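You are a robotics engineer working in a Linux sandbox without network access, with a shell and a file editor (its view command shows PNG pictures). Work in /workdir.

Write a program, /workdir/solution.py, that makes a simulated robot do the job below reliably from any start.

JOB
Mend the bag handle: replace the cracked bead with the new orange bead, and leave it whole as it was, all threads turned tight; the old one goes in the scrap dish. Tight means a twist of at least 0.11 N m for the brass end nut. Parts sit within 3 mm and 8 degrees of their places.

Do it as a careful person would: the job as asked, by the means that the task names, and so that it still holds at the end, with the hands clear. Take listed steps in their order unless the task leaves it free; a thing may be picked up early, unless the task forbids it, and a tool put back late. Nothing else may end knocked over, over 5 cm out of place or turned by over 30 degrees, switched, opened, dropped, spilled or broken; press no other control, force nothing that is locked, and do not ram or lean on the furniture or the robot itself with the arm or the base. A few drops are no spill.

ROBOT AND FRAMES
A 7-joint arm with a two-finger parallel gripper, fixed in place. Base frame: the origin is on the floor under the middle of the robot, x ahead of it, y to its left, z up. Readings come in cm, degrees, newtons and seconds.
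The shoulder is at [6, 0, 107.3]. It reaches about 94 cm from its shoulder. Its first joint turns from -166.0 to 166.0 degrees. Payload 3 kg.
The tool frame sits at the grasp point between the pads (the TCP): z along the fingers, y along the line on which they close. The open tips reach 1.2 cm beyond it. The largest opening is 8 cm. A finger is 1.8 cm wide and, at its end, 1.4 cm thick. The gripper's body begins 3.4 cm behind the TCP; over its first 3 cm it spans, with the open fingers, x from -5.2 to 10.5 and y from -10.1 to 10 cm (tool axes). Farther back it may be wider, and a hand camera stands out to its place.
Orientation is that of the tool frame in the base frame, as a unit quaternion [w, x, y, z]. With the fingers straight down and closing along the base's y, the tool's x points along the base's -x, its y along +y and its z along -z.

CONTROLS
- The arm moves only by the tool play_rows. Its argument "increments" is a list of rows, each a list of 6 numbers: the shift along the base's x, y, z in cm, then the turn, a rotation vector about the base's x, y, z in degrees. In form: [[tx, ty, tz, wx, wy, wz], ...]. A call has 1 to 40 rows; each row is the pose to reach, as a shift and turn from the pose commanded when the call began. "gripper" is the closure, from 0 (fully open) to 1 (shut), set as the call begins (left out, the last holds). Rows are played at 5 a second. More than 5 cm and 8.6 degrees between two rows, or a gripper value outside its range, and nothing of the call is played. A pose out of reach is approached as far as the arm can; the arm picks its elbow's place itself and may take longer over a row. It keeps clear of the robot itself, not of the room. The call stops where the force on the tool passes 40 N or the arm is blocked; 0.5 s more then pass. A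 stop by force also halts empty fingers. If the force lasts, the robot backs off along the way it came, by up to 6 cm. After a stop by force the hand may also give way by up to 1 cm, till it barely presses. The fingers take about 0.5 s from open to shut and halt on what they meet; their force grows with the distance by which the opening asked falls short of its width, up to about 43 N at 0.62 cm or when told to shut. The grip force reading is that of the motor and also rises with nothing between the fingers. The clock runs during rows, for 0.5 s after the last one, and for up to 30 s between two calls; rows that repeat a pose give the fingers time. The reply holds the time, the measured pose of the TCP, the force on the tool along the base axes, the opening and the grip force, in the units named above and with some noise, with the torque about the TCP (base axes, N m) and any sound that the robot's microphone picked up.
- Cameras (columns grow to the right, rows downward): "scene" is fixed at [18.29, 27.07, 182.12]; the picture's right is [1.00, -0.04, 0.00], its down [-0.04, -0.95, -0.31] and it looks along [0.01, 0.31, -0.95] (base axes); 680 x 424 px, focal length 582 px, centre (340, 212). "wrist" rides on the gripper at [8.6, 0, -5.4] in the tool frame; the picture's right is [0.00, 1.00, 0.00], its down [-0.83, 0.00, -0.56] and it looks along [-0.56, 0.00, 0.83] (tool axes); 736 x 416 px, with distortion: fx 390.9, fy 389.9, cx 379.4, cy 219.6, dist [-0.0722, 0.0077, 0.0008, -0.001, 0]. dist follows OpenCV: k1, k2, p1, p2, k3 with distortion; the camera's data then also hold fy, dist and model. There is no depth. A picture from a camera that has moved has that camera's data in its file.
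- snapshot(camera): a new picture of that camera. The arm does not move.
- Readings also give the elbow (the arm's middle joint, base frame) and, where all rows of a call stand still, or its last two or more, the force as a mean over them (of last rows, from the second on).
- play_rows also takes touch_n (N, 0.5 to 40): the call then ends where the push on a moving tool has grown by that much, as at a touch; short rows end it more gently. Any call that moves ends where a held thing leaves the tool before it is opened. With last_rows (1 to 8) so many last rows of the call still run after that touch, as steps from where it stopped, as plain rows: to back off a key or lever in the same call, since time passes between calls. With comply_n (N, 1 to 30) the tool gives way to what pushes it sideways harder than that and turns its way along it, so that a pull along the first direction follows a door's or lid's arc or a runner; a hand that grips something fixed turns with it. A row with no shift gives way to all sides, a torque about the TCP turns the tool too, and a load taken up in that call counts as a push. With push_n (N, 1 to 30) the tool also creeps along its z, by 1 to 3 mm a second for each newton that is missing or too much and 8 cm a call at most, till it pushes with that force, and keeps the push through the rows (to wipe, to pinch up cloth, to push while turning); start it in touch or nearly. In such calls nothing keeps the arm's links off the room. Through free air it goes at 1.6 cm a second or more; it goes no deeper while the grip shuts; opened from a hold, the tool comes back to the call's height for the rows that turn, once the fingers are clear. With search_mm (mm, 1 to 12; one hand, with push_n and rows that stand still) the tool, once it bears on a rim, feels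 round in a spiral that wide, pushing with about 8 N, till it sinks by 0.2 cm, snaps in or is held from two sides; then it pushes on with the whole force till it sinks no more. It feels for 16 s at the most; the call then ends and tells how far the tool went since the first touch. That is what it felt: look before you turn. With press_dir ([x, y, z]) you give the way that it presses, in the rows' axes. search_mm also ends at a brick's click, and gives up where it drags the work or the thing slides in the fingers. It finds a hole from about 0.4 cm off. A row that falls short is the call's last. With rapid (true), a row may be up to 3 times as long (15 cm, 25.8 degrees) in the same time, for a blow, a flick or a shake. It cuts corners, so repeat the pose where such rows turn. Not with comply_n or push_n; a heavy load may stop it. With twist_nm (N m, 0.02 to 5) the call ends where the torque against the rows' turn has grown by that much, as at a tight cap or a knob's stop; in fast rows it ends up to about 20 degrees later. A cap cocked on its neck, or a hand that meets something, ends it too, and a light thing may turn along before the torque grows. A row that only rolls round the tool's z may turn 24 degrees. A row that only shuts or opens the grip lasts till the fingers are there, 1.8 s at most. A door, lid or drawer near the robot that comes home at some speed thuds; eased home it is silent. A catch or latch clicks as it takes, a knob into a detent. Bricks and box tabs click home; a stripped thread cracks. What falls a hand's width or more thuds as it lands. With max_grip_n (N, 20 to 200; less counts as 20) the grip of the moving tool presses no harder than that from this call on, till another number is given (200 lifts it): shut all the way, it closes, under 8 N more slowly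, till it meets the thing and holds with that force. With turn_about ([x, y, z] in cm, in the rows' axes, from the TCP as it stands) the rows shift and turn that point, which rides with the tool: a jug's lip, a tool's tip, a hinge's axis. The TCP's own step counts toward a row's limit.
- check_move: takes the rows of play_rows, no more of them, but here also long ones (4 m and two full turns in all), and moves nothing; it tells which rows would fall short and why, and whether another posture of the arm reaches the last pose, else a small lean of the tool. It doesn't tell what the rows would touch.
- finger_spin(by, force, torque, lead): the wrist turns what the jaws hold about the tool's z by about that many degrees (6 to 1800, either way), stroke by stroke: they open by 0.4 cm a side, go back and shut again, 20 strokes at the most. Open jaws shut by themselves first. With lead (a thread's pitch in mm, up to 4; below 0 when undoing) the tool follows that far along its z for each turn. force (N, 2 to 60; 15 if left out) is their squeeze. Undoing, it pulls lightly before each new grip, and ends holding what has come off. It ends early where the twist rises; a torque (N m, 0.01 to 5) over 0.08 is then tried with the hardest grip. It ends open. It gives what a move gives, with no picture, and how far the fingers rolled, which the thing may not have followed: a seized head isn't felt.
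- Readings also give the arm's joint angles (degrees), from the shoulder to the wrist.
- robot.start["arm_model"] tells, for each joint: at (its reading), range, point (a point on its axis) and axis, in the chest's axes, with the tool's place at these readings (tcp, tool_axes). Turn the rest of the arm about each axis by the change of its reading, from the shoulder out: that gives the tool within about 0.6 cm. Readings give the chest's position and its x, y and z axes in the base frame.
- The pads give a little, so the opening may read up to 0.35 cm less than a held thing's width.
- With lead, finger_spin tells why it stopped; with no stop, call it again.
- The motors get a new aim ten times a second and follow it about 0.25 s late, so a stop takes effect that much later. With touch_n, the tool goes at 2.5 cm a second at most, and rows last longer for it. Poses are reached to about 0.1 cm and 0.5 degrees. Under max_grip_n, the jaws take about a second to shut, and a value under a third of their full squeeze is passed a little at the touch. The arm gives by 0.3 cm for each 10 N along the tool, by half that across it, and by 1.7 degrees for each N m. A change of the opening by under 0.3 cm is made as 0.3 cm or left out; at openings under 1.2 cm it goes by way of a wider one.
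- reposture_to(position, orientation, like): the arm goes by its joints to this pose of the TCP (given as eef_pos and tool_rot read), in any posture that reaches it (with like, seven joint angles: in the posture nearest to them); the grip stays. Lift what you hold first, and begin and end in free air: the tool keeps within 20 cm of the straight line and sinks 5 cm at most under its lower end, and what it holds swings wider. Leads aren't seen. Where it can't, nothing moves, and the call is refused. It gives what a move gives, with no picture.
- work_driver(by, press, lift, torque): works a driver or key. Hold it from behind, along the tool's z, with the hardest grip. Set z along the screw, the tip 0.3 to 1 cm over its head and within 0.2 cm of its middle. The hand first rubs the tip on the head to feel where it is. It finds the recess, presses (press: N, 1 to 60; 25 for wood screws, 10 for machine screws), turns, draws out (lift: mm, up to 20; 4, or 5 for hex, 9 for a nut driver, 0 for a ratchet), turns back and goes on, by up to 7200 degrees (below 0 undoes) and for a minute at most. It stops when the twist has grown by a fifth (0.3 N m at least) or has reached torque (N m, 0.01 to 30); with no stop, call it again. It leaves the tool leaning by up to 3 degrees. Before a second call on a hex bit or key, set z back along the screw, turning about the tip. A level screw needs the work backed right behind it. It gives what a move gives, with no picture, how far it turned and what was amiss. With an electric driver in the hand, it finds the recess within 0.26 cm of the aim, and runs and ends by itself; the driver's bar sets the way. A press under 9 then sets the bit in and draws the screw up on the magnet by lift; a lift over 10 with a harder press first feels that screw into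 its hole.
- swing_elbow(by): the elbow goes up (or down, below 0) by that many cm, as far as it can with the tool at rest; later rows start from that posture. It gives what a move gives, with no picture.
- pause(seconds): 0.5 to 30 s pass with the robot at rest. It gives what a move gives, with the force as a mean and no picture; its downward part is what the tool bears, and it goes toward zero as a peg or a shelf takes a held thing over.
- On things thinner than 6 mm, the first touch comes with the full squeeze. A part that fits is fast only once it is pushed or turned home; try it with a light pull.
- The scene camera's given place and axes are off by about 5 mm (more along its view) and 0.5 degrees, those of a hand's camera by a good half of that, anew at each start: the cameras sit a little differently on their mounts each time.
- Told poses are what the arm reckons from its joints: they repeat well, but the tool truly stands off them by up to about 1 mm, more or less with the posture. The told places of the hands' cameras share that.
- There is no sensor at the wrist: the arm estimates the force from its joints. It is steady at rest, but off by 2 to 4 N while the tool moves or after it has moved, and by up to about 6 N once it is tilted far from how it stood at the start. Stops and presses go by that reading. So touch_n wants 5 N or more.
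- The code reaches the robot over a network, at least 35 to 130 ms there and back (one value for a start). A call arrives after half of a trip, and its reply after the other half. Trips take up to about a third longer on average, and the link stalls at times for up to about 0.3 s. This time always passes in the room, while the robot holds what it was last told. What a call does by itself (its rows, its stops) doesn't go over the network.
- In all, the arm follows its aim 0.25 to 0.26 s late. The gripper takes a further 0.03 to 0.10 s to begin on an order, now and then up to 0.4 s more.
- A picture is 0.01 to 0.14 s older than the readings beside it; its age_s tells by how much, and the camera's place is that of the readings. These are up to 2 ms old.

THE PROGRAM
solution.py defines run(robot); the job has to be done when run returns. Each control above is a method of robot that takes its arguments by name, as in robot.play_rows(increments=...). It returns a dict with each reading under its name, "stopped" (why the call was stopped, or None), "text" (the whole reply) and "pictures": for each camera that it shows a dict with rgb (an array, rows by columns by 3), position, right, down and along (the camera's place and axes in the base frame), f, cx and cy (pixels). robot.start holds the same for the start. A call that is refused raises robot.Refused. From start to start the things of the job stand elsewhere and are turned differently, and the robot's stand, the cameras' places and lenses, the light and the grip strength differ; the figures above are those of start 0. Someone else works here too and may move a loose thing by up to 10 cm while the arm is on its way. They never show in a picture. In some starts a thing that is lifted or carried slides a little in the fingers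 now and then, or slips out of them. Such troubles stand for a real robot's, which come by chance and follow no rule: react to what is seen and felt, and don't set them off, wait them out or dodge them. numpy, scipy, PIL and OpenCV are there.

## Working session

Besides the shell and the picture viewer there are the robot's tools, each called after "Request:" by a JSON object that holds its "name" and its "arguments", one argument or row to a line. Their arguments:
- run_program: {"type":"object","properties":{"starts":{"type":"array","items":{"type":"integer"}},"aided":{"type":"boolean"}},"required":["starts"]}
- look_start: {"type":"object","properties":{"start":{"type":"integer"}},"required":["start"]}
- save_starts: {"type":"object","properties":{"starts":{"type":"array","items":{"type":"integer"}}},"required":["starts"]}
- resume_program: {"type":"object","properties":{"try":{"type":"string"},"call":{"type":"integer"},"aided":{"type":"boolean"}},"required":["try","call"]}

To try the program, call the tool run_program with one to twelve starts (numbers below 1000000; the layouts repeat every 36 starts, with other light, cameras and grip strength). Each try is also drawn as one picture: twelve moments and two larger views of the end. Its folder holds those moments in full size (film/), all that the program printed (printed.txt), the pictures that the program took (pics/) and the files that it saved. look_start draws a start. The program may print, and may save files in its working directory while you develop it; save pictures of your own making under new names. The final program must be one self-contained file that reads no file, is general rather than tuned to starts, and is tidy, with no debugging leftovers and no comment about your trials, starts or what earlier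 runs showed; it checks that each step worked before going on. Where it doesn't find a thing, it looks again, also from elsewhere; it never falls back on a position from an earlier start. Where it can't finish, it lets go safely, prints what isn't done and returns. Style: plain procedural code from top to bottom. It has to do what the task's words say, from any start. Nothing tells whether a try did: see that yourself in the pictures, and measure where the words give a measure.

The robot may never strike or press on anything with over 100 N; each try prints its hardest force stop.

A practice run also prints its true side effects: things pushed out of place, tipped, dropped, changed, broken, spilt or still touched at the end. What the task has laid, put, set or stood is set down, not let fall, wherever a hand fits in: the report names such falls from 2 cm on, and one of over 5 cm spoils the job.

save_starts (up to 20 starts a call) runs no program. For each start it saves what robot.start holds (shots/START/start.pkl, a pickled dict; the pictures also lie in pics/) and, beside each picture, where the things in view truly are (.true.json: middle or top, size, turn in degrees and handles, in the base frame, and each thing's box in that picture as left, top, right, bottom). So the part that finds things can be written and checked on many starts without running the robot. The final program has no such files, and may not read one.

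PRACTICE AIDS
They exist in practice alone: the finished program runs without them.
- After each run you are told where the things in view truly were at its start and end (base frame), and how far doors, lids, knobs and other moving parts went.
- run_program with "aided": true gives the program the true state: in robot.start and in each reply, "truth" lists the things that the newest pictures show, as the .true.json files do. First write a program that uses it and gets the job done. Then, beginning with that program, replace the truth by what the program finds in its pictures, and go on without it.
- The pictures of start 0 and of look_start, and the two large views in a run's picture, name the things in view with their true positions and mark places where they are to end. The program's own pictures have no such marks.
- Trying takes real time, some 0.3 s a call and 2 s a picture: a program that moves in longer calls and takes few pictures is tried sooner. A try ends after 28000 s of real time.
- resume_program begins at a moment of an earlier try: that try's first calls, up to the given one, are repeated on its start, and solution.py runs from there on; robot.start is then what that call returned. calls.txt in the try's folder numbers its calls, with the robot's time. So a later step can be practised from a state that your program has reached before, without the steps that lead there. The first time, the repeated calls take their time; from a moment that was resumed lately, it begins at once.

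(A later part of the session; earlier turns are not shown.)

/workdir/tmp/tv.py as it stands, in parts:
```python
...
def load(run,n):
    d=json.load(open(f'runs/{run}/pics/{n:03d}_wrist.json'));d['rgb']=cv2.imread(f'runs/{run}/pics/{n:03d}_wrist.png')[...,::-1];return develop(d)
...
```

```bash
cd /workdir && cat dev/p3_job.py
```

```text
# ---------------------------------------------------------------- keeping track of things

def work_swing(place):
    """How far round from the outward direction a leaning hand has most play in its joints."""
    return -40 if apart(place, SHOULDER) > 77 else -50


def find_handle(hand, site):
    """Find the handle, and from views all round it the camera's true mount."""
    for swing in (0, 35, -35, 70):
        if swing:
            aside = at_height(SHOULDER + 45 * heading(bearing(hand["place"]) + swing), SEARCH_Z + 6)
            move(hand, aside, tool_axes(aside, -180, upward(0)))
        rough, score = spot_handle(look_scene(hand), SHOULDER, 90)
        if score < 0.4:
            continue
        pics = [look_at(hand, at_height(rough, STACK_Z[0]), tool_axes(rough, -180, upward(0)),
                        SEARCH_Z)]
        rough, score = spot_handle(pics[0], rough, 8)
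        if score > 0.4:
            break
    else:
        raise Setback("the handle was not found")
    hand["table"] = pics[0]["table"]
    rough, _ = measure_stack(pics[0], rough, 5, True, (0.4, 0.8))
    for swing, lean, back, z in ((-270, 0, 3, 7), (-100, 0, 3, 7), (-50, LEAN, 7, 9),
                                 (-70, 30, 0, 6), (-180, 0, 2, 6)):
        behind = drawn_in(rough - back * heading(bearing(rough)))
        travel(hand, at_height(behind, ROD_TOP + z), tool_axes(rough, swing, upward(lean)))
        pics.append(look(hand))
    place, mount, share = calibrate(pics, rough)
    if share < 0.6:
        raise Setback("the handle could not be measured")
    site["handle"], hand["mount"] = place, mount


def is_in(site, name, place):
    return name in site and outside_box(name, *site[name], place) < 0


def ground(site, place):
    """The height of what a loose part at this place rests on."""
    return FLOOR_Z if is_in(site, "tray", place) or is_in(site, "dish", place) else TABLE_Z


def bare(hand, site, pic):
    """The picture without the handle and without what the hand holds."""
    pic = masked(pic, rings([(1.5, 0), (1.5, ROD_TOP - TABLE_Z)]) + site["handle"])
    pic = masked(pic, rings([(2.0, 0), (2.0, 3.4)]) + site["handle"])
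    return without_held(hand, pic)


def tone_at(pic, points):
    return np.median(read(pic["tone"], project(pic, points)[None])[0], axis=0)


def shows_hole(pic, place):
    hole, face = (tone_at(pic, rings([(radius, BEAD_H / 2)]) + place)[2] for radius in (0.1, 0.6))
    return hole < face - 0.25


def resting_pose(site, pic, name, spot):
    """How a part near a spot stands or lies: (place, axis, share of its outline seen)."""
    part, floor = part_of(name), ground(site, spot)
    standing = measure_part(pic, part["shape"], at_height(spot, floor + part["height"] / 2), UP,
                            (1, 0.02, 0.1), (0.3, 0.6))
    if part is BEAD and shows_hole(pic, standing[0]):
        return standing
    poses = [standing] if part is NUT else []
    for way in rings([(1, 0)], 12)[:12 if part is NUT else 6]:
        guess = at_height(spot - 0.8 * way * (part is NUT), floor + part["radius"])
        poses.append(measure_part(pic, part["lying"], guess, way, (1, 0.02, 8)))
    return max(poses, key=lambda pose: pose[2])


def see_part(site, pic, name, middle, reach):
    """Note where a picture shows a loose part, if it does, and give its axis."""
    others = [place for other, place in site["loose"].items() if other != name]
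    for spot in spot_parts(pic, name, middle, reach)[:4]:
        if all(apart(spot, other) > 1.5 for other in others):
            place, axis, share = resting_pose(site, pic, name, spot)
            if share > 0.35:
                site["loose"][name] = place
                return axis
    return None


def take_stock(site, pic, middle):
    """Note the places of the tray and the dish where a picture shows them, and name those."""
    seen = []
    for name in BOXES:
        place, angle, score = spot_box(pic, name, middle, 30)
        if score > 0.45:
            site[name] = (place, angle)
            seen.append(name)
    return seen


def search_places(site):
    """Places from over which the whole of the work area can be seen."""
    ahead = bearing(site["handle"])
    distance = np.clip(apart(site["handle"], SHOULDER) - 8, 50, 68)
    return [at_height(SHOULDER + distance * heading(ahead + off), TABLE_Z)
            for off in (25, 0, 50, -25)]


def overview(hand, place, z=CARRY_Z + 2):
    """Look down on a place, keeping a held nut upright."""
    if hand["held"] and angle_between(hand["held"]["axis"], upward(0)) < 15:
        return look_at(hand, place, tool_axes(place, -100, upward(0)), z)
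    return look_at(hand, place, tool_axes(place, work_swing(place), upward(LEAN)), z)


def find_box(hand, site, name):
    """Look down on the tray or the dish and note where it stands. Gives the picture."""
    if name not in site:
        place, angle, score = spot_box(look_scene(hand), name, site["handle"], 55)
        if score > 0.42:
            site[name] = (place, angle)
    for search in [None] * (name in site) + search_places(site):
        if search is not None:
            pic = overview(hand, search, SEARCH_Z)
            if name not in take_stock(site, bare(hand, site, pic), search):
                continue
        place = site[name][0]
        pic = overview(hand, place)
        if name in take_stock(site, bare(hand, site, pic), place):
            return pic
    raise Setback(f"the {name} was not found")


def find_part(hand, site, name):
    """Look for a loose part, first where it should be: (its axis, the picture)."""
    last = at_height(site["loose"].get(name, hand["dropped"]), TABLE_Z)
    for place, z in [(last, CARRY_Z + 2)] + [(place, SEARCH_Z) for place in search_places(site)]:
        pic = bare(hand, site, overview(hand, place, z))
        take_stock(site, pic, place)
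        for middle, reach in ((last, 2), (place, 25)):
            axis = see_part(site, pic, name, middle, reach)
            if axis is not None:
                return axis, pic
    raise Setback(f"the {name} part was not found")


# ---------------------------------------------------------------- picking and placing

def tall_things(site, pic, middle):
    """Places beyond a spot that are not bare table, such as the leaflet's foot."""
    cells = grid(middle, 18, 0.6)
    strange = read(likeness(pic, "wood") + pic["hidden"], project(pic, cells), 1.0) < 0.2
    strange &= (cells - middle) @ heading(bearing(middle)) > -3
    strange &= np.linalg.norm(cells - site["handle"], axis=2) > 5
    for name in BOXES:
        if name in site:
            strange &= outside_box(name, *site[name], cells) > 1.5
    strange = cv2.morphologyEx(strange.astype(np.uint8), cv2.MORPH_OPEN, np.ones((7, 7)))
    return cells[strange > cv2.erode(strange, np.ones((3, 3)))]


def obstacles(site, pic, middle, but=None):
    """What stands on the table near a place, as rows of posts: x, y, radius, top."""
    posts = [(*site["handle"][:2], 1.4, ROD_TOP), (*site["handle"][:2], 2.2, TABLE_Z + 3.4),
             (*site["handle"][:2], 4.0, TABLE_Z + 0.8)]
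    posts += [(x, y, 0.3, SEARCH_Z) for x, y, _ in tall_things(site, pic, middle)]
    for name, place in site["loose"].items():
        if name != but:
            posts.append((*place[:2], BEAD_R, FLOOR_Z + (NUT_H + TAB_H if name == "nut" else BEAD_H)))
    for name, box in BOXES.items():
        if name in site:
            cells = grid(site[name][0], 12, 0.3)
            rim = cells[np.abs(outside_box(name, *site[name], cells) + 0.25) < 0.16]
            posts += [(x, y, 0.3, box["top"]) for x, y, _ in rim]
    return np.array(posts)


def roomiest(hand, poses, gap, posts):
    """Of tool poses in order of liking, the first that is in reach and clear of the posts."""
    def clearance(pose):
        points = hand_points(gap) @ pose[1].T + pose[0]
        beside = np.linalg.norm(points[:, None, :2] - posts[:, :2], axis=2) - posts[:, 2]
        return min(np.maximum(beside, points[:, 2:] - posts[:, 3]).min(), 0.5)

    for place, axes in sorted(poses, key=clearance, reverse=True)[:25]:
        if in_reach(hand, place, axes):
            return place, axes
    raise Setback("the place is out of reach")


def facings(place, up):
    """Orientations of the tool with its direction `up` upright, in order of liking."""
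    if angle_between(up, upward(LEAN)) > 30:
        swings = [-180 + off for off in (0, 30, -30, 60, -60, 90, -90, 120, -120)]
    else:
        swings = [work_swing(place) + off for off in (0, -15, 15, -30, 30, -45, 45, -60, -90)]
    return [tool_axes(place, swing, up) for swing in swings]


def grasps(name, place, axis):
    """Orientations for taking a part: a lying one so that leaning over will stand it up."""
    if axis[2] > 0.7:
        leans = (0, 20, -15) if name == "nut" else (LEAN, LEAN - 6, 25, 0)
        return [axes for lean in leans for axes in facings(place, upward(lean))]
    swing = bearing(SHOULDER + axis) - bearing(place)
    ends = (0,) if name == "nut" else (0, 180)
    return [tool_axes(place, swing + end + side, upward(lean))
            for side, lean in ((0, LEAN_RANGE[0]), (180, LEAN), (0, -5), (180, 25)) for end in ends]


def pick_up(hand, site, name):
    """Take a loose part, looking at it again from just above."""
    part = part_of(name)
    set_gap(hand, part["opening"])
    axis, pic = find_part(hand, site, name)
    place = site["loose"][name]
    poses = [(place - axes @ part["grasp"], axes) for axes in grasps(name, place, axis)]
    target, axes = roomiest(hand, poses, part["opening"], obstacles(site, pic, place, but=name))
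    travel(hand, target + 4.5 * UP, axes)
    axis_now = see_part(site, bare(hand, site, look(hand)), name, place, 1.5)
    if axis_now is None or abs(axis_now @ axis) < 0.9:
        raise Setback(f"the {name} part is not as it was seen")
    place = site["loose"][name]
    target = place - axes @ part["grasp"]
    move(hand, target + 2.8 * UP, axes, pace=1.0)
    if not move(hand, target, axes, pace=0.6, touch_n=9) and hand["place"][2] > target[2] + 0.45:
        raise Setback(f"the fingers met something beside the {name} part")
    grip(hand, name, place, axis_now)
    del site["loose"][name]
    rise(hand)


def set_down(hand, site, pic, spots, leans=()):
    """Stand the held part on the roomiest of some spots and let go of it.

    It goes down as upright as the hand can hold it, or else at one of the other leans.
    """
    held = hand["held"]
    name, part = held["name"], part_of(held["name"])
    upright = np.clip(np.degrees(np.arctan2(held["axis"][0], -held["axis"][2])), *LEAN_RANGE)
    body = posed(part["shape"], held["at"], held["axis"])[-1][0]
    poses = [(at_height(spot - axes @ held["at"], ground(site, spot) - (body @ axes[2]).min()), axes)
             for spot in spots for lean in (upright, *leans) for axes in facings(spot, upward(lean))]
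    posts = obstacles(site, bare(hand, site, pic), spots[0])
    target, axes = roomiest(hand, poses, part["opening"], posts)
    travel(hand, target + 2.8 * UP, axes)
    move(hand, target - 0.15 * UP, axes, pace=0.6, touch_n=8)
    if hand["place"][2] > target[2] + 0.7:
        raise Setback(f"something is in the way of the {name} part")
    site["loose"][name] = held_pose(hand)[0]
    set_gap(hand, part["opening"])
    move(hand, target + 4.5 * UP, axes, pace=1.0)


def park(hand, site):
    """Stand the held part in the tray, well apart from the others."""
    pic = find_box(hand, site, "tray")
    sight_held(hand, pic)
    middle, angle = site["tray"]
    rest = bare(hand, site, pic)
    for name, last in list(site["loose"].items()):
        if is_in(site, "tray", last) and see_part(site, rest, name, last, 2) is None:
            see_part(site, rest, name, middle, 12)
    spots = [middle + turn(UP * angle) @ (x, y, 0) for x in (-5, 0, 5) for y in (-2.4, 2.4)]
    ahead = heading(bearing(middle) + work_swing(middle))
    spots.sort(key=lambda spot: -spot @ ahead)
    spots.sort(key=lambda spot: -min([4.5] + [apart(spot, p) for p in site["loose"].values()]))
    set_down(hand, site, pic, spots[:2])


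def scrap(hand, site):
    """Lay the held bead in the dish, and see that it is there."""
    pic = find_box(hand, site, "dish")
    sight_held(hand, pic)
    set_down(hand, site, pic, [site["dish"][0]], (33, 22))
    if not is_scrapped(hand, site):
        raise Setback("the cracked bead is not in the dish")


def is_scrapped(hand, site):
    pic = bare(hand, site, find_box(hand, site, "dish"))
    return any(is_in(site, "dish", spot) for spot in spot_parts(pic, "cracked", site["dish"][0], 7))


# ---------------------------------------------------------------- work on the rod

def sight_rod(hand, site, up):
    """Take a picture from just behind the rod, leaning as for a bead."""
    handle = site["handle"]
    behind = heading(bearing(handle) + work_swing(handle))
    travel(hand, at_height(handle - 3.4 * behind, CARRY_Z), tool_axes(handle, work_swing(handle), up))
    return look(hand)


def sight_nut(hand, site):
    """Take a picture from just behind the rod, upright as for the nut."""
    handle = site["handle"]
    z = CARRY_Z if hand["held"] else CARRY_Z + 1
    travel(hand, at_height(handle - 2 * heading(bearing(handle)), z), tool_axes(handle, -180, upward(0)))
    return look(hand)


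def rod_place(pic, site, count, nut=False):
    """Where the rod stands, as the arm reckons in its present posture."""
    place, share = measure_stack(pic, site["handle"], count, nut)
    return place if share > 0.4 and apart(place, site["handle"]) < 0.4 else site["handle"]


def bead_on_rod(hand, site, level):
    """Where the bead of a level is on the rod, or None: green and other beads take turns."""
    pic = sight_rod(hand, site, upward(LEAN))
    place, _, share = measure_part(pic, BEAD["shape"], at_height(site["handle"], PERCH_Z), UP, (0.1, 0.03, 2))
    if share < 0.55:
        place = at_height(rod_place(pic, site, level + 1), STACK_Z[level])
    is_green = tone_at(pic, rings([(1.05, 0.7)]) + place)[0] < -0.42
    return place if is_green == (STACK[level] == "green") else None


def nut_on_rod(hand, site):
    """Where the nut is on the rod, or None."""
    pic = sight_nut(hand, site)
    guess = at_height(rod_place(pic, site, 5, nut=True), NUT_Z + 0.25)
    if tone_at(pic, rings([(0.7, 0), (0.7, 0.5)]) + guess)[1] < 0.2:
        return None
    return max((measure_part(pic, NUT["shape"], guess + dz * UP, UP, (0.03, 0.4, 1), ())
                for dz in (-0.25, 0, 0.25)), key=lambda pose: pose[2])[0]


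def pull_off(hand, site, name, place):
    """Lift the top bead off the rod."""
    set_gap(hand, 4.0)
    axes = tool_axes(place, work_swing(place), upward(LEAN))
    target = place - axes @ BEAD["grasp"]
    move(hand, at_height(target, CARRY_Z), axes, pace=1.5)
    move(hand, target + 1.5 * UP, axes, pace=1.5)
    move(hand, target, axes, pace=0.6)
    grip(hand, name, place)
    move(hand, at_height(hand["place"], CARRY_Z), pace=0.7)


def lower_over_rod(hand, rod, axes, seat_z):
    """Lower the held part over the rod's tip to a height, feeling its way past rims."""
    name = hand["held"]["name"]
    offset = axes @ hand["held"]["at"]
    tip = at_height(rod, ROD_TOP + part_of(name)["height"] / 2) - offset
    move(hand, tip + 1.5 * UP, axes, pace=1.0)
    move(hand, tip + 0.9 * UP, axes, pace=0.6)
    tip += (tip - hand["place"]) * (0.5, 0.5, 0)
    move(hand, tip + 0.3 * UP, axes, pace=0.6)
    move(hand, at_height(tip, seat_z - offset[2] - 0.05), axes, pace=0.25, touch_n=6)
    for _ in range(4):
        if held_pose(hand)[0][2] > seat_z + 0.25:
            play(hand, [STILL] * 3, push_n=8, search_mm=2, press_dir=[0, 0, -1])
    if held_pose(hand)[0][2] > seat_z + 0.4:
        raise Setback(f"the {name} part did not go onto the rod")


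def thread(hand, site, level):
    """Lower the held bead over the rod and down onto the one below."""
    pic = sight_rod(hand, site, hand["held"]["axis"])
    sight_held(hand, pic)
    check_grasp(hand)
    rod = rod_place(without_held(hand, pic), site, level)
    lower_over_rod(hand, rod, tool_axes(rod, work_swing(rod), hand["held"]["axis"]), STACK_Z[level])
    hand["dropped"] = rod
    set_gap(hand, 4.0)
    rise(hand)


def reach_for_nut(hand, place):
    """Bring the open fingers down round the nut on the rod."""
    axes = tool_axes(place, -180, upward(0))
    target = place - axes @ NUT["grasp"]
    set_gap(hand, 3.4)
    move(hand, at_height(target, CARRY_Z + 1), axes, pace=1.0)
    move(hand, target + 1.5 * UP, axes, pace=1.0)
    move(hand, target, axes, pace=0.6)


def spin(hand, by, **options):
    """Turn the nut by about so many degrees, and tell why it stopped if it did so sooner."""
    left = abs(by)
    for _ in range(8):
        reply = hand["robot"].finger_spin(by=np.sign(by) * min(left, 1800), force=15, **options)
        left -= abs(reply["fingers rolled"])
        if note(hand, reply) or left < 30:
            break
        raise_elbow(hand)
    return reply["stopped"] or ""


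def unscrew(hand, place):
    """Turn the nut off the rod and keep hold of it."""
    reach_for_nut(hand, place)
    if "come off" not in spin(hand, -360 * (THREAD_TURNS + 2), lead=-PITCH_MM):
        set_gap(hand, 3.4)
        raise Setback("the nut did not come off")
    grip(hand, "nut", hand["place"] + hand["axes"] @ NUT["grasp"] - 0.25 * UP)
    move(hand, at_height(hand["place"], CARRY_Z), pace=0.6)
    raise_elbow(hand)


def start_nut(hand, site):
    """Set the held nut on the start of the rod's thread."""
    pic = sight_nut(hand, site)
    sight_held(hand, pic)
    check_grasp(hand)
    rod = rod_place(without_held(hand, pic), site, 5)
    lower_over_rod(hand, rod, tool_axes(rod, -180, upward(0)), NUT_Z + THREAD_TURNS * PITCH_MM / 10)
    hand.update(held=None, dropped=rod)


def tighten(hand):
    """Run the nut down, then try its twist again with the fingers clear of the beads."""
    play(hand, [STILL], max_grip_n=200)
    spin(hand, 360 * (THREAD_TURNS + 1), lead=PITCH_MM, torque=TIGHT_NM[0])
    set_gap(hand, 3.4)
    move(hand, at_height(hand["place"], NUT_Z + NUT["grasp"][2] + 0.1), pace=0.6)
    tight = any("torque asked for" in spin(hand, 120, torque=torque) for torque in TIGHT_NM)
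    set_gap(hand, 4.0)
    rise(hand, CARRY_Z + 1)
    if not tight:
        raise Setback("the nut did not come tight")


# ---------------------------------------------------------------- the steps of the job
# Each step first sees how things are, so that it can be begun again after a setback.

def find_new_bead(hand, site):
    find_box(hand, site, "tray")
    hand["dropped"] = site["tray"][0]
    find_part(hand, site, "orange")


def remove_nut(hand, site):
    if not hand["held"]:
        place = nut_on_rod(hand, site)
        if place is None:
            pick_up(hand, site, "nut")
        else:
            unscrew(hand, place)
    park(hand, site)


def remove_bead(hand, site, name, level):
    if not hand["held"]:
        place = None if name in site["loose"] else bead_on_rod(hand, site, level)
        if place is None:
            pick_up(hand, site, name)
        else:
            pull_off(hand, site, name, place)
    if name == "cracked":
        scrap(hand, site)
    else:
        park(hand, site)


def add_bead(hand, site, name, level):
    if hand["held"]:
        park(hand, site)
    place = None if name in site["loose"] else bead_on_rod(hand, site, level)
    if place is None:
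        pick_up(hand, site, name)
    elif place[2] > STACK_Z[level] + 1:
        pull_off(hand, site, name, place)
    else:
        return
    check_grasp(hand)
    thread(hand, site, level)
    place = bead_on_rod(hand, site, level)
    if place is None or place[2] > STACK_Z[level] + 1:
        raise Setback(f"the {name} bead is not in its place")


def add_nut(hand, site):
    if hand["held"]:
        park(hand, site)
    place = None if "nut" in site["loose"] else nut_on_rod(hand, site)
    if place is None:
        pick_up(hand, site, "nut")
        check_grasp(hand)
        start_nut(hand, site)
    else:
        reach_for_nut(hand, place)
    tighten(hand)
    place = nut_on_rod(hand, site)
    if place is None:
        raise Setback("the nut is not on the rod")
    if place[2] > NUT_Z + 0.3:
        unscrew(hand, place)
        raise Setback("the nut came tight before it was down")


def check_scrap(hand, site):
    if hand["held"] or not is_scrapped(hand, site):
        if not hand["held"]:
            pick_up(hand, site, "cracked")
        scrap(hand, site)


STEPS = [("finding the handle", find_handle),
         ("finding the new bead", find_new_bead),
         ("taking the nut off", remove_nut),
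         ("taking the cream bead off", remove_bead, "cream", 4),
         ("taking the green bead off", remove_bead, "green", 3),
         ("scrapping the cracked bead", remove_bead, "cracked", 2),
         ("threading the orange bead", add_bead, "orange", 2),
         ("threading the green bead", add_bead, "green", 3),
         ("threading the cream bead", add_bead, "cream", 4),
         ("screwing the nut tight", add_nut),
         ("checking the scrap dish", check_scrap)]


def succeeds(hand, site, title, step, *details, tries=7):
    """Do a step, beginning it again from a safe height where it goes wrong."""
    for _ in range(tries):
        try:
            rise(hand)
            step(hand, site, *details)
            return True
        except (Setback, hand["robot"].Refused) as setback:
            print(f"Setback in {title}: {setback}.")
    return False


def stand_clear(hand, site):
    """Put down what the hand still holds, and lift the hand away from the work."""
    if hand["held"]:
        park(hand, site)
    travel(hand, drawn_in(at_height(hand["place"], CARRY_Z + 6)), hand["axes"])


def run(robot):
    hand = {"robot": robot, "held": None, "mount": np.zeros(6), "table": None}
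    site = {"loose": {}}
    note(hand, robot.start)
    to_do = list(STEPS)
    while to_do and succeeds(hand, site, *to_do[0]):
        del to_do[0]
    succeeds(hand, site, "standing clear", stand_clear, tries=3)
    if to_do:
        print("Not done: " + ", ".join(title for title, *_ in to_do) + ".")
    else:
        print("The handle is mended, its nut is tight and the cracked bead is in the scrap dish.")
```

```bash
cd /workdir && cat dev/p4_debug.py; cat tmp/log.sh; ls runs | tail -20
```

```text
# ================================================================ DEV LOGGING (not in the final program)
import pickle as _pk, time as _tm, traceback as _tb
np.set_printoptions(precision=2, suppress=True, linewidth=220)
_D = {"n": 0, "pic": 0, "depth": 0, "state": {}, "stack": [""]}
FAULTS = globals().get("FAULTS", [])
_L = []
def _p(*a): _L.append("  " * _D["depth"] + " ".join(str(x) for x in a))
def _short(v):
    if isinstance(v, dict): return "{}" if "robot" in v or "loose" in v or "rgb" in v else str(v)
    if isinstance(v, (list, tuple)):
        if len(v) and isinstance(v[0], tuple) and len(v[0]) == 2 and isinstance(v[0][1], str): return "shape"
        return "[" + ", ".join(_short(x) for x in v[:6]) + "]"
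    if isinstance(v, np.ndarray): return str(v) if v.size < 8 else ("R(%.0f,%.1f)" % (facing(v, 0), np.degrees(np.arccos(np.clip(-v[2, 2], -1, 1)))) if v.shape == (3, 3) else "arr%s" % (v.shape,))
    if isinstance(v, (float, np.floating)): return "%.2f" % v
    return str(v)
def _wrap(name, enter):
    if name not in globals(): return
    f = globals()[name]
    def g(*a, **k):
        args = " ".join(s for s in (_short(x) for x in a) if s != "{}") if name != "roomiest" else ""
        if name == "measure_part" and _D["stack"][-1] == "resting_pose": return f(*a, **k)
        _D["stack"].append(name)
        if enter: _p(">", name, args, k or ""); _D["depth"] += 1
        try: r = f(*a, **k)
        except Setback as e:
            if enter: _p("SETBACK", name, e)
            if enter and _D["depth"] == 1: print("#%d" % _D["n"], end=" ")
            raise
        finally:
            _D["stack"].pop()
            if enter: _D["depth"] -= 1
        if not enter or r is not None: _p("=", name, args if not enter else "", "->", _short(r))
        if name in ("sight_held", "grip") and a[0]["held"]: _p("  held", a[0]["held"]["at"], "axis lean %.1f side %.1f" % (np.degrees(np.arctan2(a[0]["held"]["axis"][0], -a[0]["held"]["axis"][2])), np.degrees(np.arcsin(a[0]["held"]["axis"][1]))))
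        if name == "calibrate": _pk.dump({"handle": r[0], "mount": r[1], "table": a[0][0]["table"]}, open("cal.pkl", "wb"))
        return r
    globals()[name] = g
for _n in "find_new_bead remove_nut remove_bead add_bead add_nut check_scrap lower_over_rod find_handle find_box find_part pick_up park scrap set_down pull_off thread unscrew start_nut tighten sight_held bead_on_rod nut_on_rod is_scrapped stand_clear".split(): _wrap(_n, True)
for _n in "spot_handle spot_box spot_parts measure_stack measure_part resting_pose calibrate grip tone_at roomiest".split(): _wrap(_n, False)
class _Proxy:
    def __init__(s, r): s._r = r; s.start = r.start; s.Refused = r.Refused
    def __getattr__(s, name):
        f = getattr(s._r, name)
        def g(**k):
            h = _D.get("hand"); r = None
            if name == "play_rows" and h and h["held"] and FAULTS:
                for fl in FAULTS:
                    rows = np.array(k["increments"])
                    if fl["name"] == h["held"]["name"] and all(x in _D["stack"] for x in fl["in"].split()) and len(rows) >= 3 and "push_n" not in k and not fl.get("used"):
                        fl["skip"] = fl.get("skip", 0) - 1
                        if fl["skip"] >= 0: continue
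                        fl["used"] = 1
                        n = max(1, int(len(rows) * fl["at"]))
                        if "z" in fl: n = 1 + int(np.argmin(np.abs(h["place"][2] + rows[:, 2] - fl["z"])))
                        r = f(increments=rows[:n].tolist())
                        if fl.get("tilt"):
                            _note(h, r); w = h["axes"][:, 1] * fl["tilt"] + h["axes"][:, 0] * fl.get("side", 0)
                            m = int(np.linalg.norm(w) / 8) + 1
                            f(increments=[[0, 0, 0, *(w * i / m)] for i in range(1, m + 1)])
                        f(increments=[[0] * 6] * 3, gripper=0.55)
                        r = f(increments=[[0] * 6] * 6, gripper=1.0); r["stopped"] = "the held thing left the tool"
                        _p("FAULT", fl); print("FAULT", fl["name"], fl["in"], end="; ")
                        break
            if r is None: r = f(**k)
            _D["n"] += 1; s._last = r
            if name == "snapshot": _D["state"][-_D["n"]] = r.get("truth")
            skip = ('time_s', 'eef_pos', 'tool_rot', 'wrist_', 'finger_gap', 'gripper_force', 'joint angles', 'elbow:', 'chest')
            ex = ' | '.join(l for l in r['text'].split('\n') if not l.startswith(skip))
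            import re as _re
            ex = _re.sub(r"joints allow[^]]*]|mean force: [^]]*]|; the commanded pose[^|]*|\| stopped.*", "", ex).strip(" |")
            o = {a: b for a, b in k.items() if a != "increments"}
            if name == "snapshot":
                _p("#%d snap %s" % (_D["n"], k["camera"]), " ".join("%s%s/%s/%s" % (t["name"][:5], t["centre"], t.get("tilt"), t.get("yaw")) for t in r.get("truth", []) if "centre" in t and (("bead" in t["name"] and "tray" not in t["name"] and not (t["centre"][2] in (78.3, 80.5))) or "nut" in t["name"])).replace(", ", ","))
                h = _D.get("hand")
                if h: _D["state"][_D["n"]] = {a: h[a] for a in ("place", "axes", "gap", "held", "mount", "table")}, _pk.loads(_pk.dumps(_D.get("site")))
            elif name == "check_move": _p("#%d check" % _D["n"], ex[:90])
            else: _p("#%d %s" % (_D["n"], name[:6]), len(k.get("increments", [])) or "", o or "", "t%.0f" % r["time_s"], np.array(r["eef_pos"]), "F", np.round(r["wrist_force"], 1), "gap", r["finger_gap"], "q", np.round(r["joint angles"]).astype(int), ("STOP " + str(r["stopped"]).split(";")[0]) if r["stopped"] else "", ex[:400])
            return r
        return g
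_note, _fh = note, find_handle
def note(hand, reply):
    _D["hand"] = hand
    return _note(hand, reply)
def find_handle(hand, site):
    _D["site"] = site
    return _fh(hand, site)
STEPS = [(s[0], globals()[{"finding the handle": "find_handle"}.get(s[0], s[1].__name__)], *s[2:]) for s in STEPS]
_run = run
def run(robot):
    try: _run(_Proxy(robot))
    except Exception: _p(_tb.format_exc()); print(_tb.format_exc()[-300:])
    finally: _pk.dump(_D["state"], open("state.pkl", "wb")); open("log.txt", "w").write("\n".join(_L))
#!/bin/sh
# log.sh RUN [from] [to]
sed -e 's/ *|* *joints allow a turn[^]]*\]//' -e 's/mean force: \[[^]]*\]//' -e 's/\(snap [a-z]*\) \[.*/\1/' -e 's/shape //' -e 's/  */ /g' /workdir/runs/$1/log.txt | awk -v a="#${2:-1} " -v b="#${3:-99999} " 'index($0,a){p=1} p{print} index($0,b){exit}' | cut -c1-${W:-260}
022_start2
022_start29
022_start4
022_start9
023_start10
023_start11
023_start12
023_start3
023_start5
023_start6
023_start7
023_start8
024_start29
024_start5
025_start29
025_start5
026_start13
026_start16
026_start17
026_start18
```

```bash
cd /workdir && grep -n "def pick_up" -A32 dev/p3_v2.py; grep -n "def see_part" -A22 dev/p3_v2.py; cat tmp/dv.py; cat dev/e6.py; grep -n "see_part\|resting_pose" runs/025_start29/log.txt | head -30
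```

```text
199:def pick_up(hand, site, name):
200-    """Take a loose part, looking at it again from just above."""
201-    grasp = NUT_GRASP if name == "nut" else BEAD_GRASP
202-    set_gap(hand, opening(name))
203-    place = find_part(hand, site, name)
204-    turns = [tool_axes(place, swing, upward(lean))
205-             for lean in ((0,) if name == "nut" else (LEAN, LEAN - 6)) for swing in swings(name, place)]
206-    target, axes = roomiest(hand, [(place - axes @ grasp, axes) for axes in turns],
207-                            opening(name), obstacles(site, but=name))
208-    travel(hand, target + 4.5 * UP, axes)
209-    place = see_part(site, bare(hand, site, look(hand)), name, place, 1.5)
210-    if place is None:
211-        raise Setback(f"the {name} part is no longer where it was")
212-    target = place - axes @ grasp
213-    move(hand, target + 2.6 * UP, axes, pace=1.0)
214-    if not move(hand, target, axes, pace=0.6, touch_n=9) and hand["place"][2] > target[2] + 0.25:
215-        raise Setback(f"the fingers met something beside the {name} part")
216-    grip(hand, name, place)
217-    del site["loose"][name]
218-    rise(hand)
219-
220-
221-def set_down(hand, site, spots, ups, posts):
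222-    """Stand the held part on the roomiest of some spots and let go of it."""
223-    held = hand["held"]
224-    name = held["name"]
225-    body = posed(shape_of(name), held["at"], held["axis"])[-1][0]
226-    turns = [tool_axes(spots[0], swing, up) for up in ups for swing in swings(name, spots[0])]
227-    poses = [(at_height(spot - axes @ held["at"], ground(site, spot) - (body @ axes[2]).min()), axes)
228-             for spot in spots for axes in turns]
229-    target, axes = roomiest(hand, poses, opening(name), posts)
230-    travel(hand, target + 2.8 * UP, axes)
231-    move(hand, target - 0.15 * UP, axes, pace=0.6, touch_n=8)
56:def see_part(site, pic, name, middle, reach):
57-    """Where a loose part stands upright in a picture, or None."""
58-    others = [place for other, place in site["loose"].items() if other != name]
59-    for spot in spot_parts(pic, name, middle, reach)[:4]:
60-        if any(apart(spot, other) < 1.5 for other in others):
61-            continue
62-        guess = at_height(spot, ground(site, spot) + (0 if name == "nut" else BEAD_H / 2))
63-        place, _, share = measure_part(pic, shape_of(name), guess, UP, (1, 0.02, 0.1))
64-        if share > 0.33:
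65-            return place
66-    return None
67-
68-
69-def take_stock(hand, site, pic, middle):
70-    """Note the places of the things that a picture shows, and name them."""
71-    pic, seen = bare(hand, site, pic), set()
72-    for name in BOXES:
73-        place, angle, score = spot_box(pic, name, middle, 30)
74-        if score > 0.45:
75-            site[name] = (place, angle)
76-            seen.add(name)
77-    for name, last in list(site["loose"].items()):
78-        place = see_part(site, pic, name, last, 2)
import sys,glob,json,pickle,cv2,numpy as np,re,time
exec(open('/workdir/dev/p1_head.py').read()+open('/workdir/dev/p2_motion.py').read()+open('/workdir/dev/p3_job.py').read())
np.set_printoptions(precision=3,suppress=True,linewidth=200)
_C={}
def files(run):
    if run not in _C:
        calls=[int(m) for m in re.findall(r'#(\d+) snap',open(f'/workdir/runs/{run}/log.txt').read())]
        fs=[f for f in sorted(glob.glob(f'/workdir/runs/{run}/pics/*.png')) if '/000_' not in f]
        _C[run]=dict(zip(calls,fs[len(fs)-len(calls):])),pickle.load(open(f'/workdir/runs/{run}/state.pkl','rb'))
    return _C[run]
def rawpic(run,n):
    f=files(run)[0][n];d=json.load(open(f[:-3]+'json'));d['rgb']=cv2.imread(f)[...,::-1];return d
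def get(run,n):
    "-> pic, hand, site as the program had them"
    hand,site=files(run)[1][n];hand=dict(hand)
    class R:
        def snapshot(s,camera): return {'pictures':{camera:rawpic(run,n)}}
    hand['robot']=R()
    return (look(hand) if 'wrist' in files(run)[0][n] else look_scene(hand)),hand,site
def draw(pic,shape=(),k=3,half=(70,70),mid=None,label=''):
    if mid is None:
        px=np.vstack([project(pic,p) for p,_ in shape]);mid=(px.min(0)+px.max(0))/2
    c=np.array(mid);half=np.array(half)
    M=np.float32([[k,0,(half[0]-c[0])*k],[0,k,(half[1]-c[1])*k]])
    im=cv2.warpAffine(np.ascontiguousarray(pic['rgb'][...,::-1]).astype(np.uint8),M,tuple(int(2*h*k) for h in half),flags=cv2.INTER_CUBIC)
    for p,kind in shape:
        a,b,_=stations(project(pic,p))
        for u in mark_pixels(pic,p,a,b): cv2.circle(im,tuple(int(v) for v in np.round((u-c+half)*k*16)),12,(255,0,255) if kind!='cover' else (255,255,0),-1,cv2.LINE_AA,4)
    cv2.putText(im,str(label),(3,14),0,.45,(0,255,255),1);return im
def full(run,n,k=.7):
    im=cv2.resize(cv2.imread(files(run)[0][n]),(int(736*k),int(416*k)),interpolation=cv2.INTER_AREA);cv2.putText(im,f'{run[4:]} #{n}',(3,14),0,.45,(0,255,255),1);return im
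def sheet(L,cols,name='/workdir/tmp/c.png'):
    L=list(L)
    while len(L)%cols:L.append(np.zeros_like(L[0]))
    cv2.imwrite(name,np.vstack([np.hstack(L[i:i+cols]) for i in range(0,len(L),cols)]))
if __name__=='__main__':
    run=sys.argv[1];ns=[int(a) for a in sys.argv[2:]];sheet([full(run,n,.8 if len(ns)>4 else 1) for n in ns],2 if len(ns)<=4 else 3)


def run(robot):
    hand = {"robot": robot, "held": None, "mount": np.zeros(6), "table": None}
    site = {"loose": {}}
    note(hand, robot.start)
    rng = np.random.default_rng(int(hand["place"].sum() * 100))
    find_handle(hand, site)
    find_new_bead(hand, site)
    T, ang = site["tray"]
    offs = [(4, 0), (-1, -1), (13.5, -4), (-14, 2), (-15, -3)]
    order = rng.permutation(5)
    for i, (name, level) in enumerate([("nut", 0), ("cream", 4), ("green", 3), ("cracked", 2), ("orange", 0)]):
        if name == "nut": unscrew(hand, nut_on_rod(hand, site))
        elif name == "orange":
            try: pick_up(hand, site, name)
            except Setback: continue
        else: pull_off(hand, site, name, bead_on_rod(hand, site, level))
        spot = T + turn(UP * ang) @ (*offs[order[i]], 0)
        axes = tool_axes(spot, rng.uniform(-200, -90) if name == "nut" else rng.uniform(-250, -110), upward(65 if name == "nut" else -22))
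        try:
            travel(hand, at_height(spot, 80.5 if name == "nut" else 78), axes)
        except Setback: pass
        set_gap(hand, 4)
        rise(hand)
    seen = {}
    for place in search_places(site)[:3]:
        overview(hand, place, SEARCH_Z)
        for t in robot._last.get("truth", []):
            if "centre" in t and t["centre"][2] < 77 and ("bead" in t["name"] or "nut" in t["name"]) and "tray" not in t["name"]: seen[t["name"]] = np.array(t["centre"])
    for name, c in seen.items():
        try:
            overview(hand, at_height(c, TABLE_Z) + rng.normal(size=3) * (1, 1, 0))
        except Setback: pass
43:    = resting_pose orange [13.09 63.43 75.5 ] -> [[12.97 63.37 75.6 ], [-0. -0.  1.], 0.73]
85:    = resting_pose orange [12.77 63.57 75.5 ] -> [[12.95 63.42 75.6 ], [-0.  0.  1.], 0.84]
126:    = resting_pose orange [12.95 63.42 75.5 ] -> [[12.99 63.39 75.6 ], [-0. -0.  1.], 0.74]
128:    = resting_pose nut [22.29 64.42 75.5 ] -> [[22.39 64.49 75.15], [-0.  0.  1.], 0.52]
166:    = resting_pose orange [12.99 63.39 75.5 ] -> [[12.98 63.38 75.6 ], [-0.  0.  1.], 0.71]
168:    = resting_pose nut [22.39 64.49 75.5 ] -> [[22.39 64.47 75.15], [-0.  0.  1.], 0.51]
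170:    = resting_pose cream [17.56 64.87 75.5 ] -> [[17.51 64.79 75.6 ], [-0. -0.  1.], 0.78]
239:      = resting_pose orange [12.98 63.38 75.5 ] -> [[12.98 63.37 75.6 ], [-0. -0.  1.], 0.76]
247:    = resting_pose orange [12.98 63.37 75.5 ] -> [[12.96 63.4  75.61], [-0. -0.  1.], 0.71]
285:      = resting_pose green [17.49 60.05 75.5 ] -> [[17.42 60.01 75.6 ], [-0. -0.  1.], 0.61]
293:    = resting_pose green [17.42 60.01 75.5 ] -> [[17.4  60.05 75.59], [ 0. -0.  1.], 0.44]
333:      = resting_pose cream [17.51 64.79 75.5 ] -> [[17.46 64.79 75.6 ], [-0.  0.  1.], 0.81]
341:    = resting_pose cream [17.46 64.79 75.5 ] -> [[17.47 64.82 75.61], [0. 0. 1.], 0.71]
380:      = resting_pose nut [22.39 64.47 75.5 ] -> [[22.51 64.57 75.15], [ 0. -0.  1.], 0.38]
389:    = resting_pose nut [22.71 64.77 75.5 ] -> [[22.43 64.54 75.15], [-0.  0.  1.], 0.68]
```

```bash
cd /workdir && cat tmp/tl.py; ls runs/025_start29; cat runs/025_start29/printed.txt | head -30; W=220 tmp/log.sh 026_start18 | tail -30
```

```text
import sys; sys.path.insert(0,'/workdir/tmp')
from dv import *
from multiprocessing import Pool
KEY={'brass':'nut','cream':'cream','green':'green','crack':'cracked','orang':'orange'}
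def cases(run,maxn=99):
    log=open(f'/workdir/runs/{run}/log.txt').read(); out=[]
    for n in sorted(files(run)[0]):
        if 'wrist' not in files(run)[0][n] or n<15: continue
        hand,site=files(run)[1][n]
        if hand['place'][2]<94 or 'tray' not in site: continue
        line=re.search(r'#%d snap.*'%n,log).group(0)
        T=[(KEY[a],np.array(eval(b)),int(c)) for a,b,c in re.findall(r"(brass|cream|green|crack|orang)[^\[\]]{0,8}(\[[^\]]*\])[/, ]+(\d+)",line)]
        T=[t for t in T if t[1][2]<77]
        if T: out.append((n,T))
    return out[-maxn:]
def job(a):
    cv2.setNumThreads(1)
    run,n,T=a; pic,hand,site=get(run,n); pic=bare(hand,site,pic); R=[]
    for name,c,tilt in T:
        px=project(pic,c)
        if not(40<px[0]<696 and 40<px[1]<376) or pic['hidden'][int(px[1])-25:int(px[1])+25,int(px[0])-25:int(px[0])+25].max()>0: continue
        sp=spot_parts(pic,name,at_height(c,TABLE_Z),2.5)
        if not sp: R.append((run,n,name,tilt,'nospot',0,draw(pic,(),2,(36,36),px,'nospot '+name),hand['place'][2]));continue
        t=time.process_time(); place,axis,share=resting_pose(site,pic,name,sp[0])
        ok=(axis[2]>.7)==(tilt<45)
        R.append((run,n,name,tilt,'ok' if ok else 'WRONG',share,draw(pic,posed(part_of(name)['shape' if axis[2]>.7 else 'lying'],place,axis),2,(36,36),px,'%s%s %.2f'%('' if ok else '!!','U' if axis[2]>.7 else 'L',share)),hand['place'][2]))
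    return R
if __name__=='__main__':
    A=[]
    for r in sys.argv[2:]:
        cs=cases(r); cs=cs[-8:] if r[:3]=='026' else cs[::3]
        A+=[(r,n,T) for n,T in cs]
    with Pool(2) as P: R=sum(P.map(job,A),[])
    for name in KEY.values():
        for ly in (0,1):
            S=[r for r in R if r[2]==name and (r[3]>45)==ly]
            if S: print(name,'lying' if ly else 'upright',len(S),'wrong',sum(r[4]=='WRONG' for r in S),'nospot',sum(r[4]=='nospot' for r in S),'shares',np.percentile([r[5] for r in S if r[4]=='ok'] or [0],[0,10,50,100]).round(2))
    sel=sys.argv[1]
    S=[r for r in R if (sel=='bad' and (r[4]!='ok' or r[5]<.45)) or (sel=='lying' and r[3]>45) or r[2]==sel or (r[4]!='ok')]
    S.sort(key=lambda r:r[2])
    if S: sheet([r[6] for r in S[:84]],12)
cal.pkl
calls.txt
film
film.png
log.txt
pics
printed.txt
solution.py
state.pkl
The handle is mended, its nut is tight and the cracked bead is in the scrap dish.
 = resting_pose orange [ 2.79 53.46 75.5 ] -> [[ 2.84 53.46 75.61], [-0. -0. 1.], 0.72]
 #87 play_r 3 t354 [ 2.63 53.29 79. ] F [-0.1 3. 0.4] gap 3.43 q [ 70 31 30 131 -106 49 -35] 
 #88 play_r 6 {'touch_n': 9} t356 [ 2.68 53.34 77.63] F [-0.1 2.4 1.4] gap 3.43 q [ 71 34 29 130 -107 50 -34] STOP stopped in row 4: the force on the tool changed by as much as was asked 
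 SETBACK pick_up the fingers met something beside the orange part
#89 play_r 9 t358 [ 2.66 53.34 92.59] F [ 0.6 0.9 -0.7] gap 3.43 q [ 65 9 35 137 -85 41 -54] 
#90 play_r 6 t360 [ -0.84 52.32 105.04] F [-0.3 -0.2 1.1] gap 3.43 q [ 67 -9 39 136 -55 45 -74] 
#91 snap wrist orang[3.0,53.5,75.6]/0/0.0 green[11.5,52.6,75.7]/90/-118.0 cream[-5.6,54.9,75.2]/90/-166.0 brass[20.3,50.3,75.0]/90/-11.0 crack[5.7,52.3,75.7]/90/-136.0
#92 play_r 9 t363 [ 21.96 50.26 104.95] F [-0.6 2.5 0.9] gap 3.43 q [ 54 -7 27 136 -57 46 -73] 
#93 snap wrist orang[3.0,53.5,75.6]/0/0.0 green[11.5,52.6,75.7]/90/-118.0 brass[20.3,50.3,75.0]/90/-11.0
#94 play_r 16 t368 [-11.55 45.93 105.02] F [ 0.6 0.3 -0.5] gap 3.43 q [147 -13 -24 142 -65 54 -67] out of reach, approached as far as the arm can: row 12 (row 12: the arm would meet the robot's body; short by 2.0 cm and 
Traceback (most recent call last):
 File "solution.py", line 1275, in run
 try: _run(_Proxy(robot))
 ~~~~^^^^^^^^^^^^^^^
 File "solution.py", line 1178, in run
 overview(hand, place, SEARCH_Z)
 ~~~~~~~~^^^^^^^^^^^^^^^^^^^^^^^
 File "solution.py", line 715, in overview
 return look_at(hand, place, tool_axes(place, work_swing(place), upward(LEAN)), z)
 File "solution.py", line 597, in look_at
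 travel(hand, place + ray * (z + camera[2] - place[2]) / ray[2] - camera, axes)
 ~~~~~~^^^^^^^^^^^^^^^^^^^^^^^^^^^^^^^^^^^^^^^^^^^^^^^^^^^^^^^^^^^^^^^^^^^^^^^^
 File "solution.py", line 524, in travel
 move(hand, above, axes)
 ~~~~^^^^^^^^^^^^^^^^^^^
 File "solution.py", line 492, in move
 stopped = play(hand, rows + rows[-1:] if last else rows[:18], **options)
 File "solution.py", line 482, in play
 raise Setback("the arm fell short of a pose")
<run_path>.Setback: the arm fell short of a pose
```

```bash
cd /workdir && for r in runs/022* runs/023* runs/024* runs/025*; do echo -n "$r: "; grep -o "brass[^ ]*" $r/log.txt | sed -n '1p;$p' | tr '\n' ' '; echo; done; python3 - <<'E'
import json,glob,numpy as np
t=json.load(open(glob.glob('/workdir/shots/0/pics/*scene.true.json')[0]))
print(json.dumps(t)[:3000])
E
```

```text
runs/022_start0: brass brass 
runs/022_start1: brass brass 
runs/022_start2: brass brass 
runs/022_start29: brass brass 
runs/022_start4: brass brass 
runs/022_start9: brass brass 
runs/023_start10: brass brass 
runs/023_start11: brass brass 
runs/023_start12: brass brass 
runs/023_start3: brass brass 
runs/023_start5: brass brass 
runs/023_start6: brass brass 
runs/023_start7: brass brass 
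runs/023_start8: brass brass 
runs/024_start29: brass[45.5,70.0,89.8]/0/0.0 brass[25.9,59.1,94.6]/0/2.0 
runs/024_start5: brass[45.5,55.0,89.8]/0/0.0 brass[25.8,43.7,94.7]/1/-91.0 
runs/025_start29: brass[45.5,70.0,89.8]/0/0.0 brass[45.5,70.0,89.8]/0/163.0 
runs/025_start5: brass[45.5,55.0,89.8]/0/0.0 brass[19.6,49.4,76.1]/0/154.0 
{"time_s": 0.0, "things": [{"name": "cream bead", "centre": [40.5, 65.0, 78.3], "size": [2.5, 2.5, 2.2], "yaw": 0.0, "tilt": 0, "foot_top_z": [77.2, 79.4], "box": [444, 182, 458, 193]}, {"name": "green bead", "centre": [40.5, 65.0, 80.5], "size": [2.5, 2.5, 2.2], "yaw": 0.0, "tilt": 0, "foot_top_z": [79.4, 81.6], "box": [446, 178, 460, 189]}, {"name": "orange bead", "centre": [8.0, 58.5, 75.6], "size": [2.5, 2.5, 2.2], "yaw": 0.0, "tilt": 0, "foot_top_z": [74.5, 76.7], "box": [273, 223, 287, 237]}, {"name": "green bead", "centre": [40.5, 65.0, 84.9], "size": [2.5, 2.5, 2.2], "yaw": 0.0, "tilt": 0, "foot_top_z": [83.8, 86.0], "box": [450, 168, 465, 181]}, {"name": "cream bead", "centre": [40.5, 65.0, 87.1], "size": [2.5, 2.5, 2.2], "yaw": 0.0, "tilt": 0, "foot_top_z": [86.0, 88.2], "box": [453, 163, 468, 176]}, {"name": "brass end nut", "centre": [40.5, 65.0, 89.8], "size": [2.1, 2.1, 3.3], "yaw": 0.0, "tilt": 0, "foot_top_z": [88.2, 91.5], "box": [455, 158, 469, 172]}, {"name": "cracked bead", "centre": [40.5, 65.0, 82.7], "size": [2.5, 2.5, 2.2], "yaw": 0.0, "tilt": 0, "foot_top_z": [81.6, 83.8], "box": [448, 173, 462, 185]}, {"name": "scrap dish", "top": [7.5, 72.5, 74.5], "size": [9.6, 7.6], "yaw": 0.0}]}
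```

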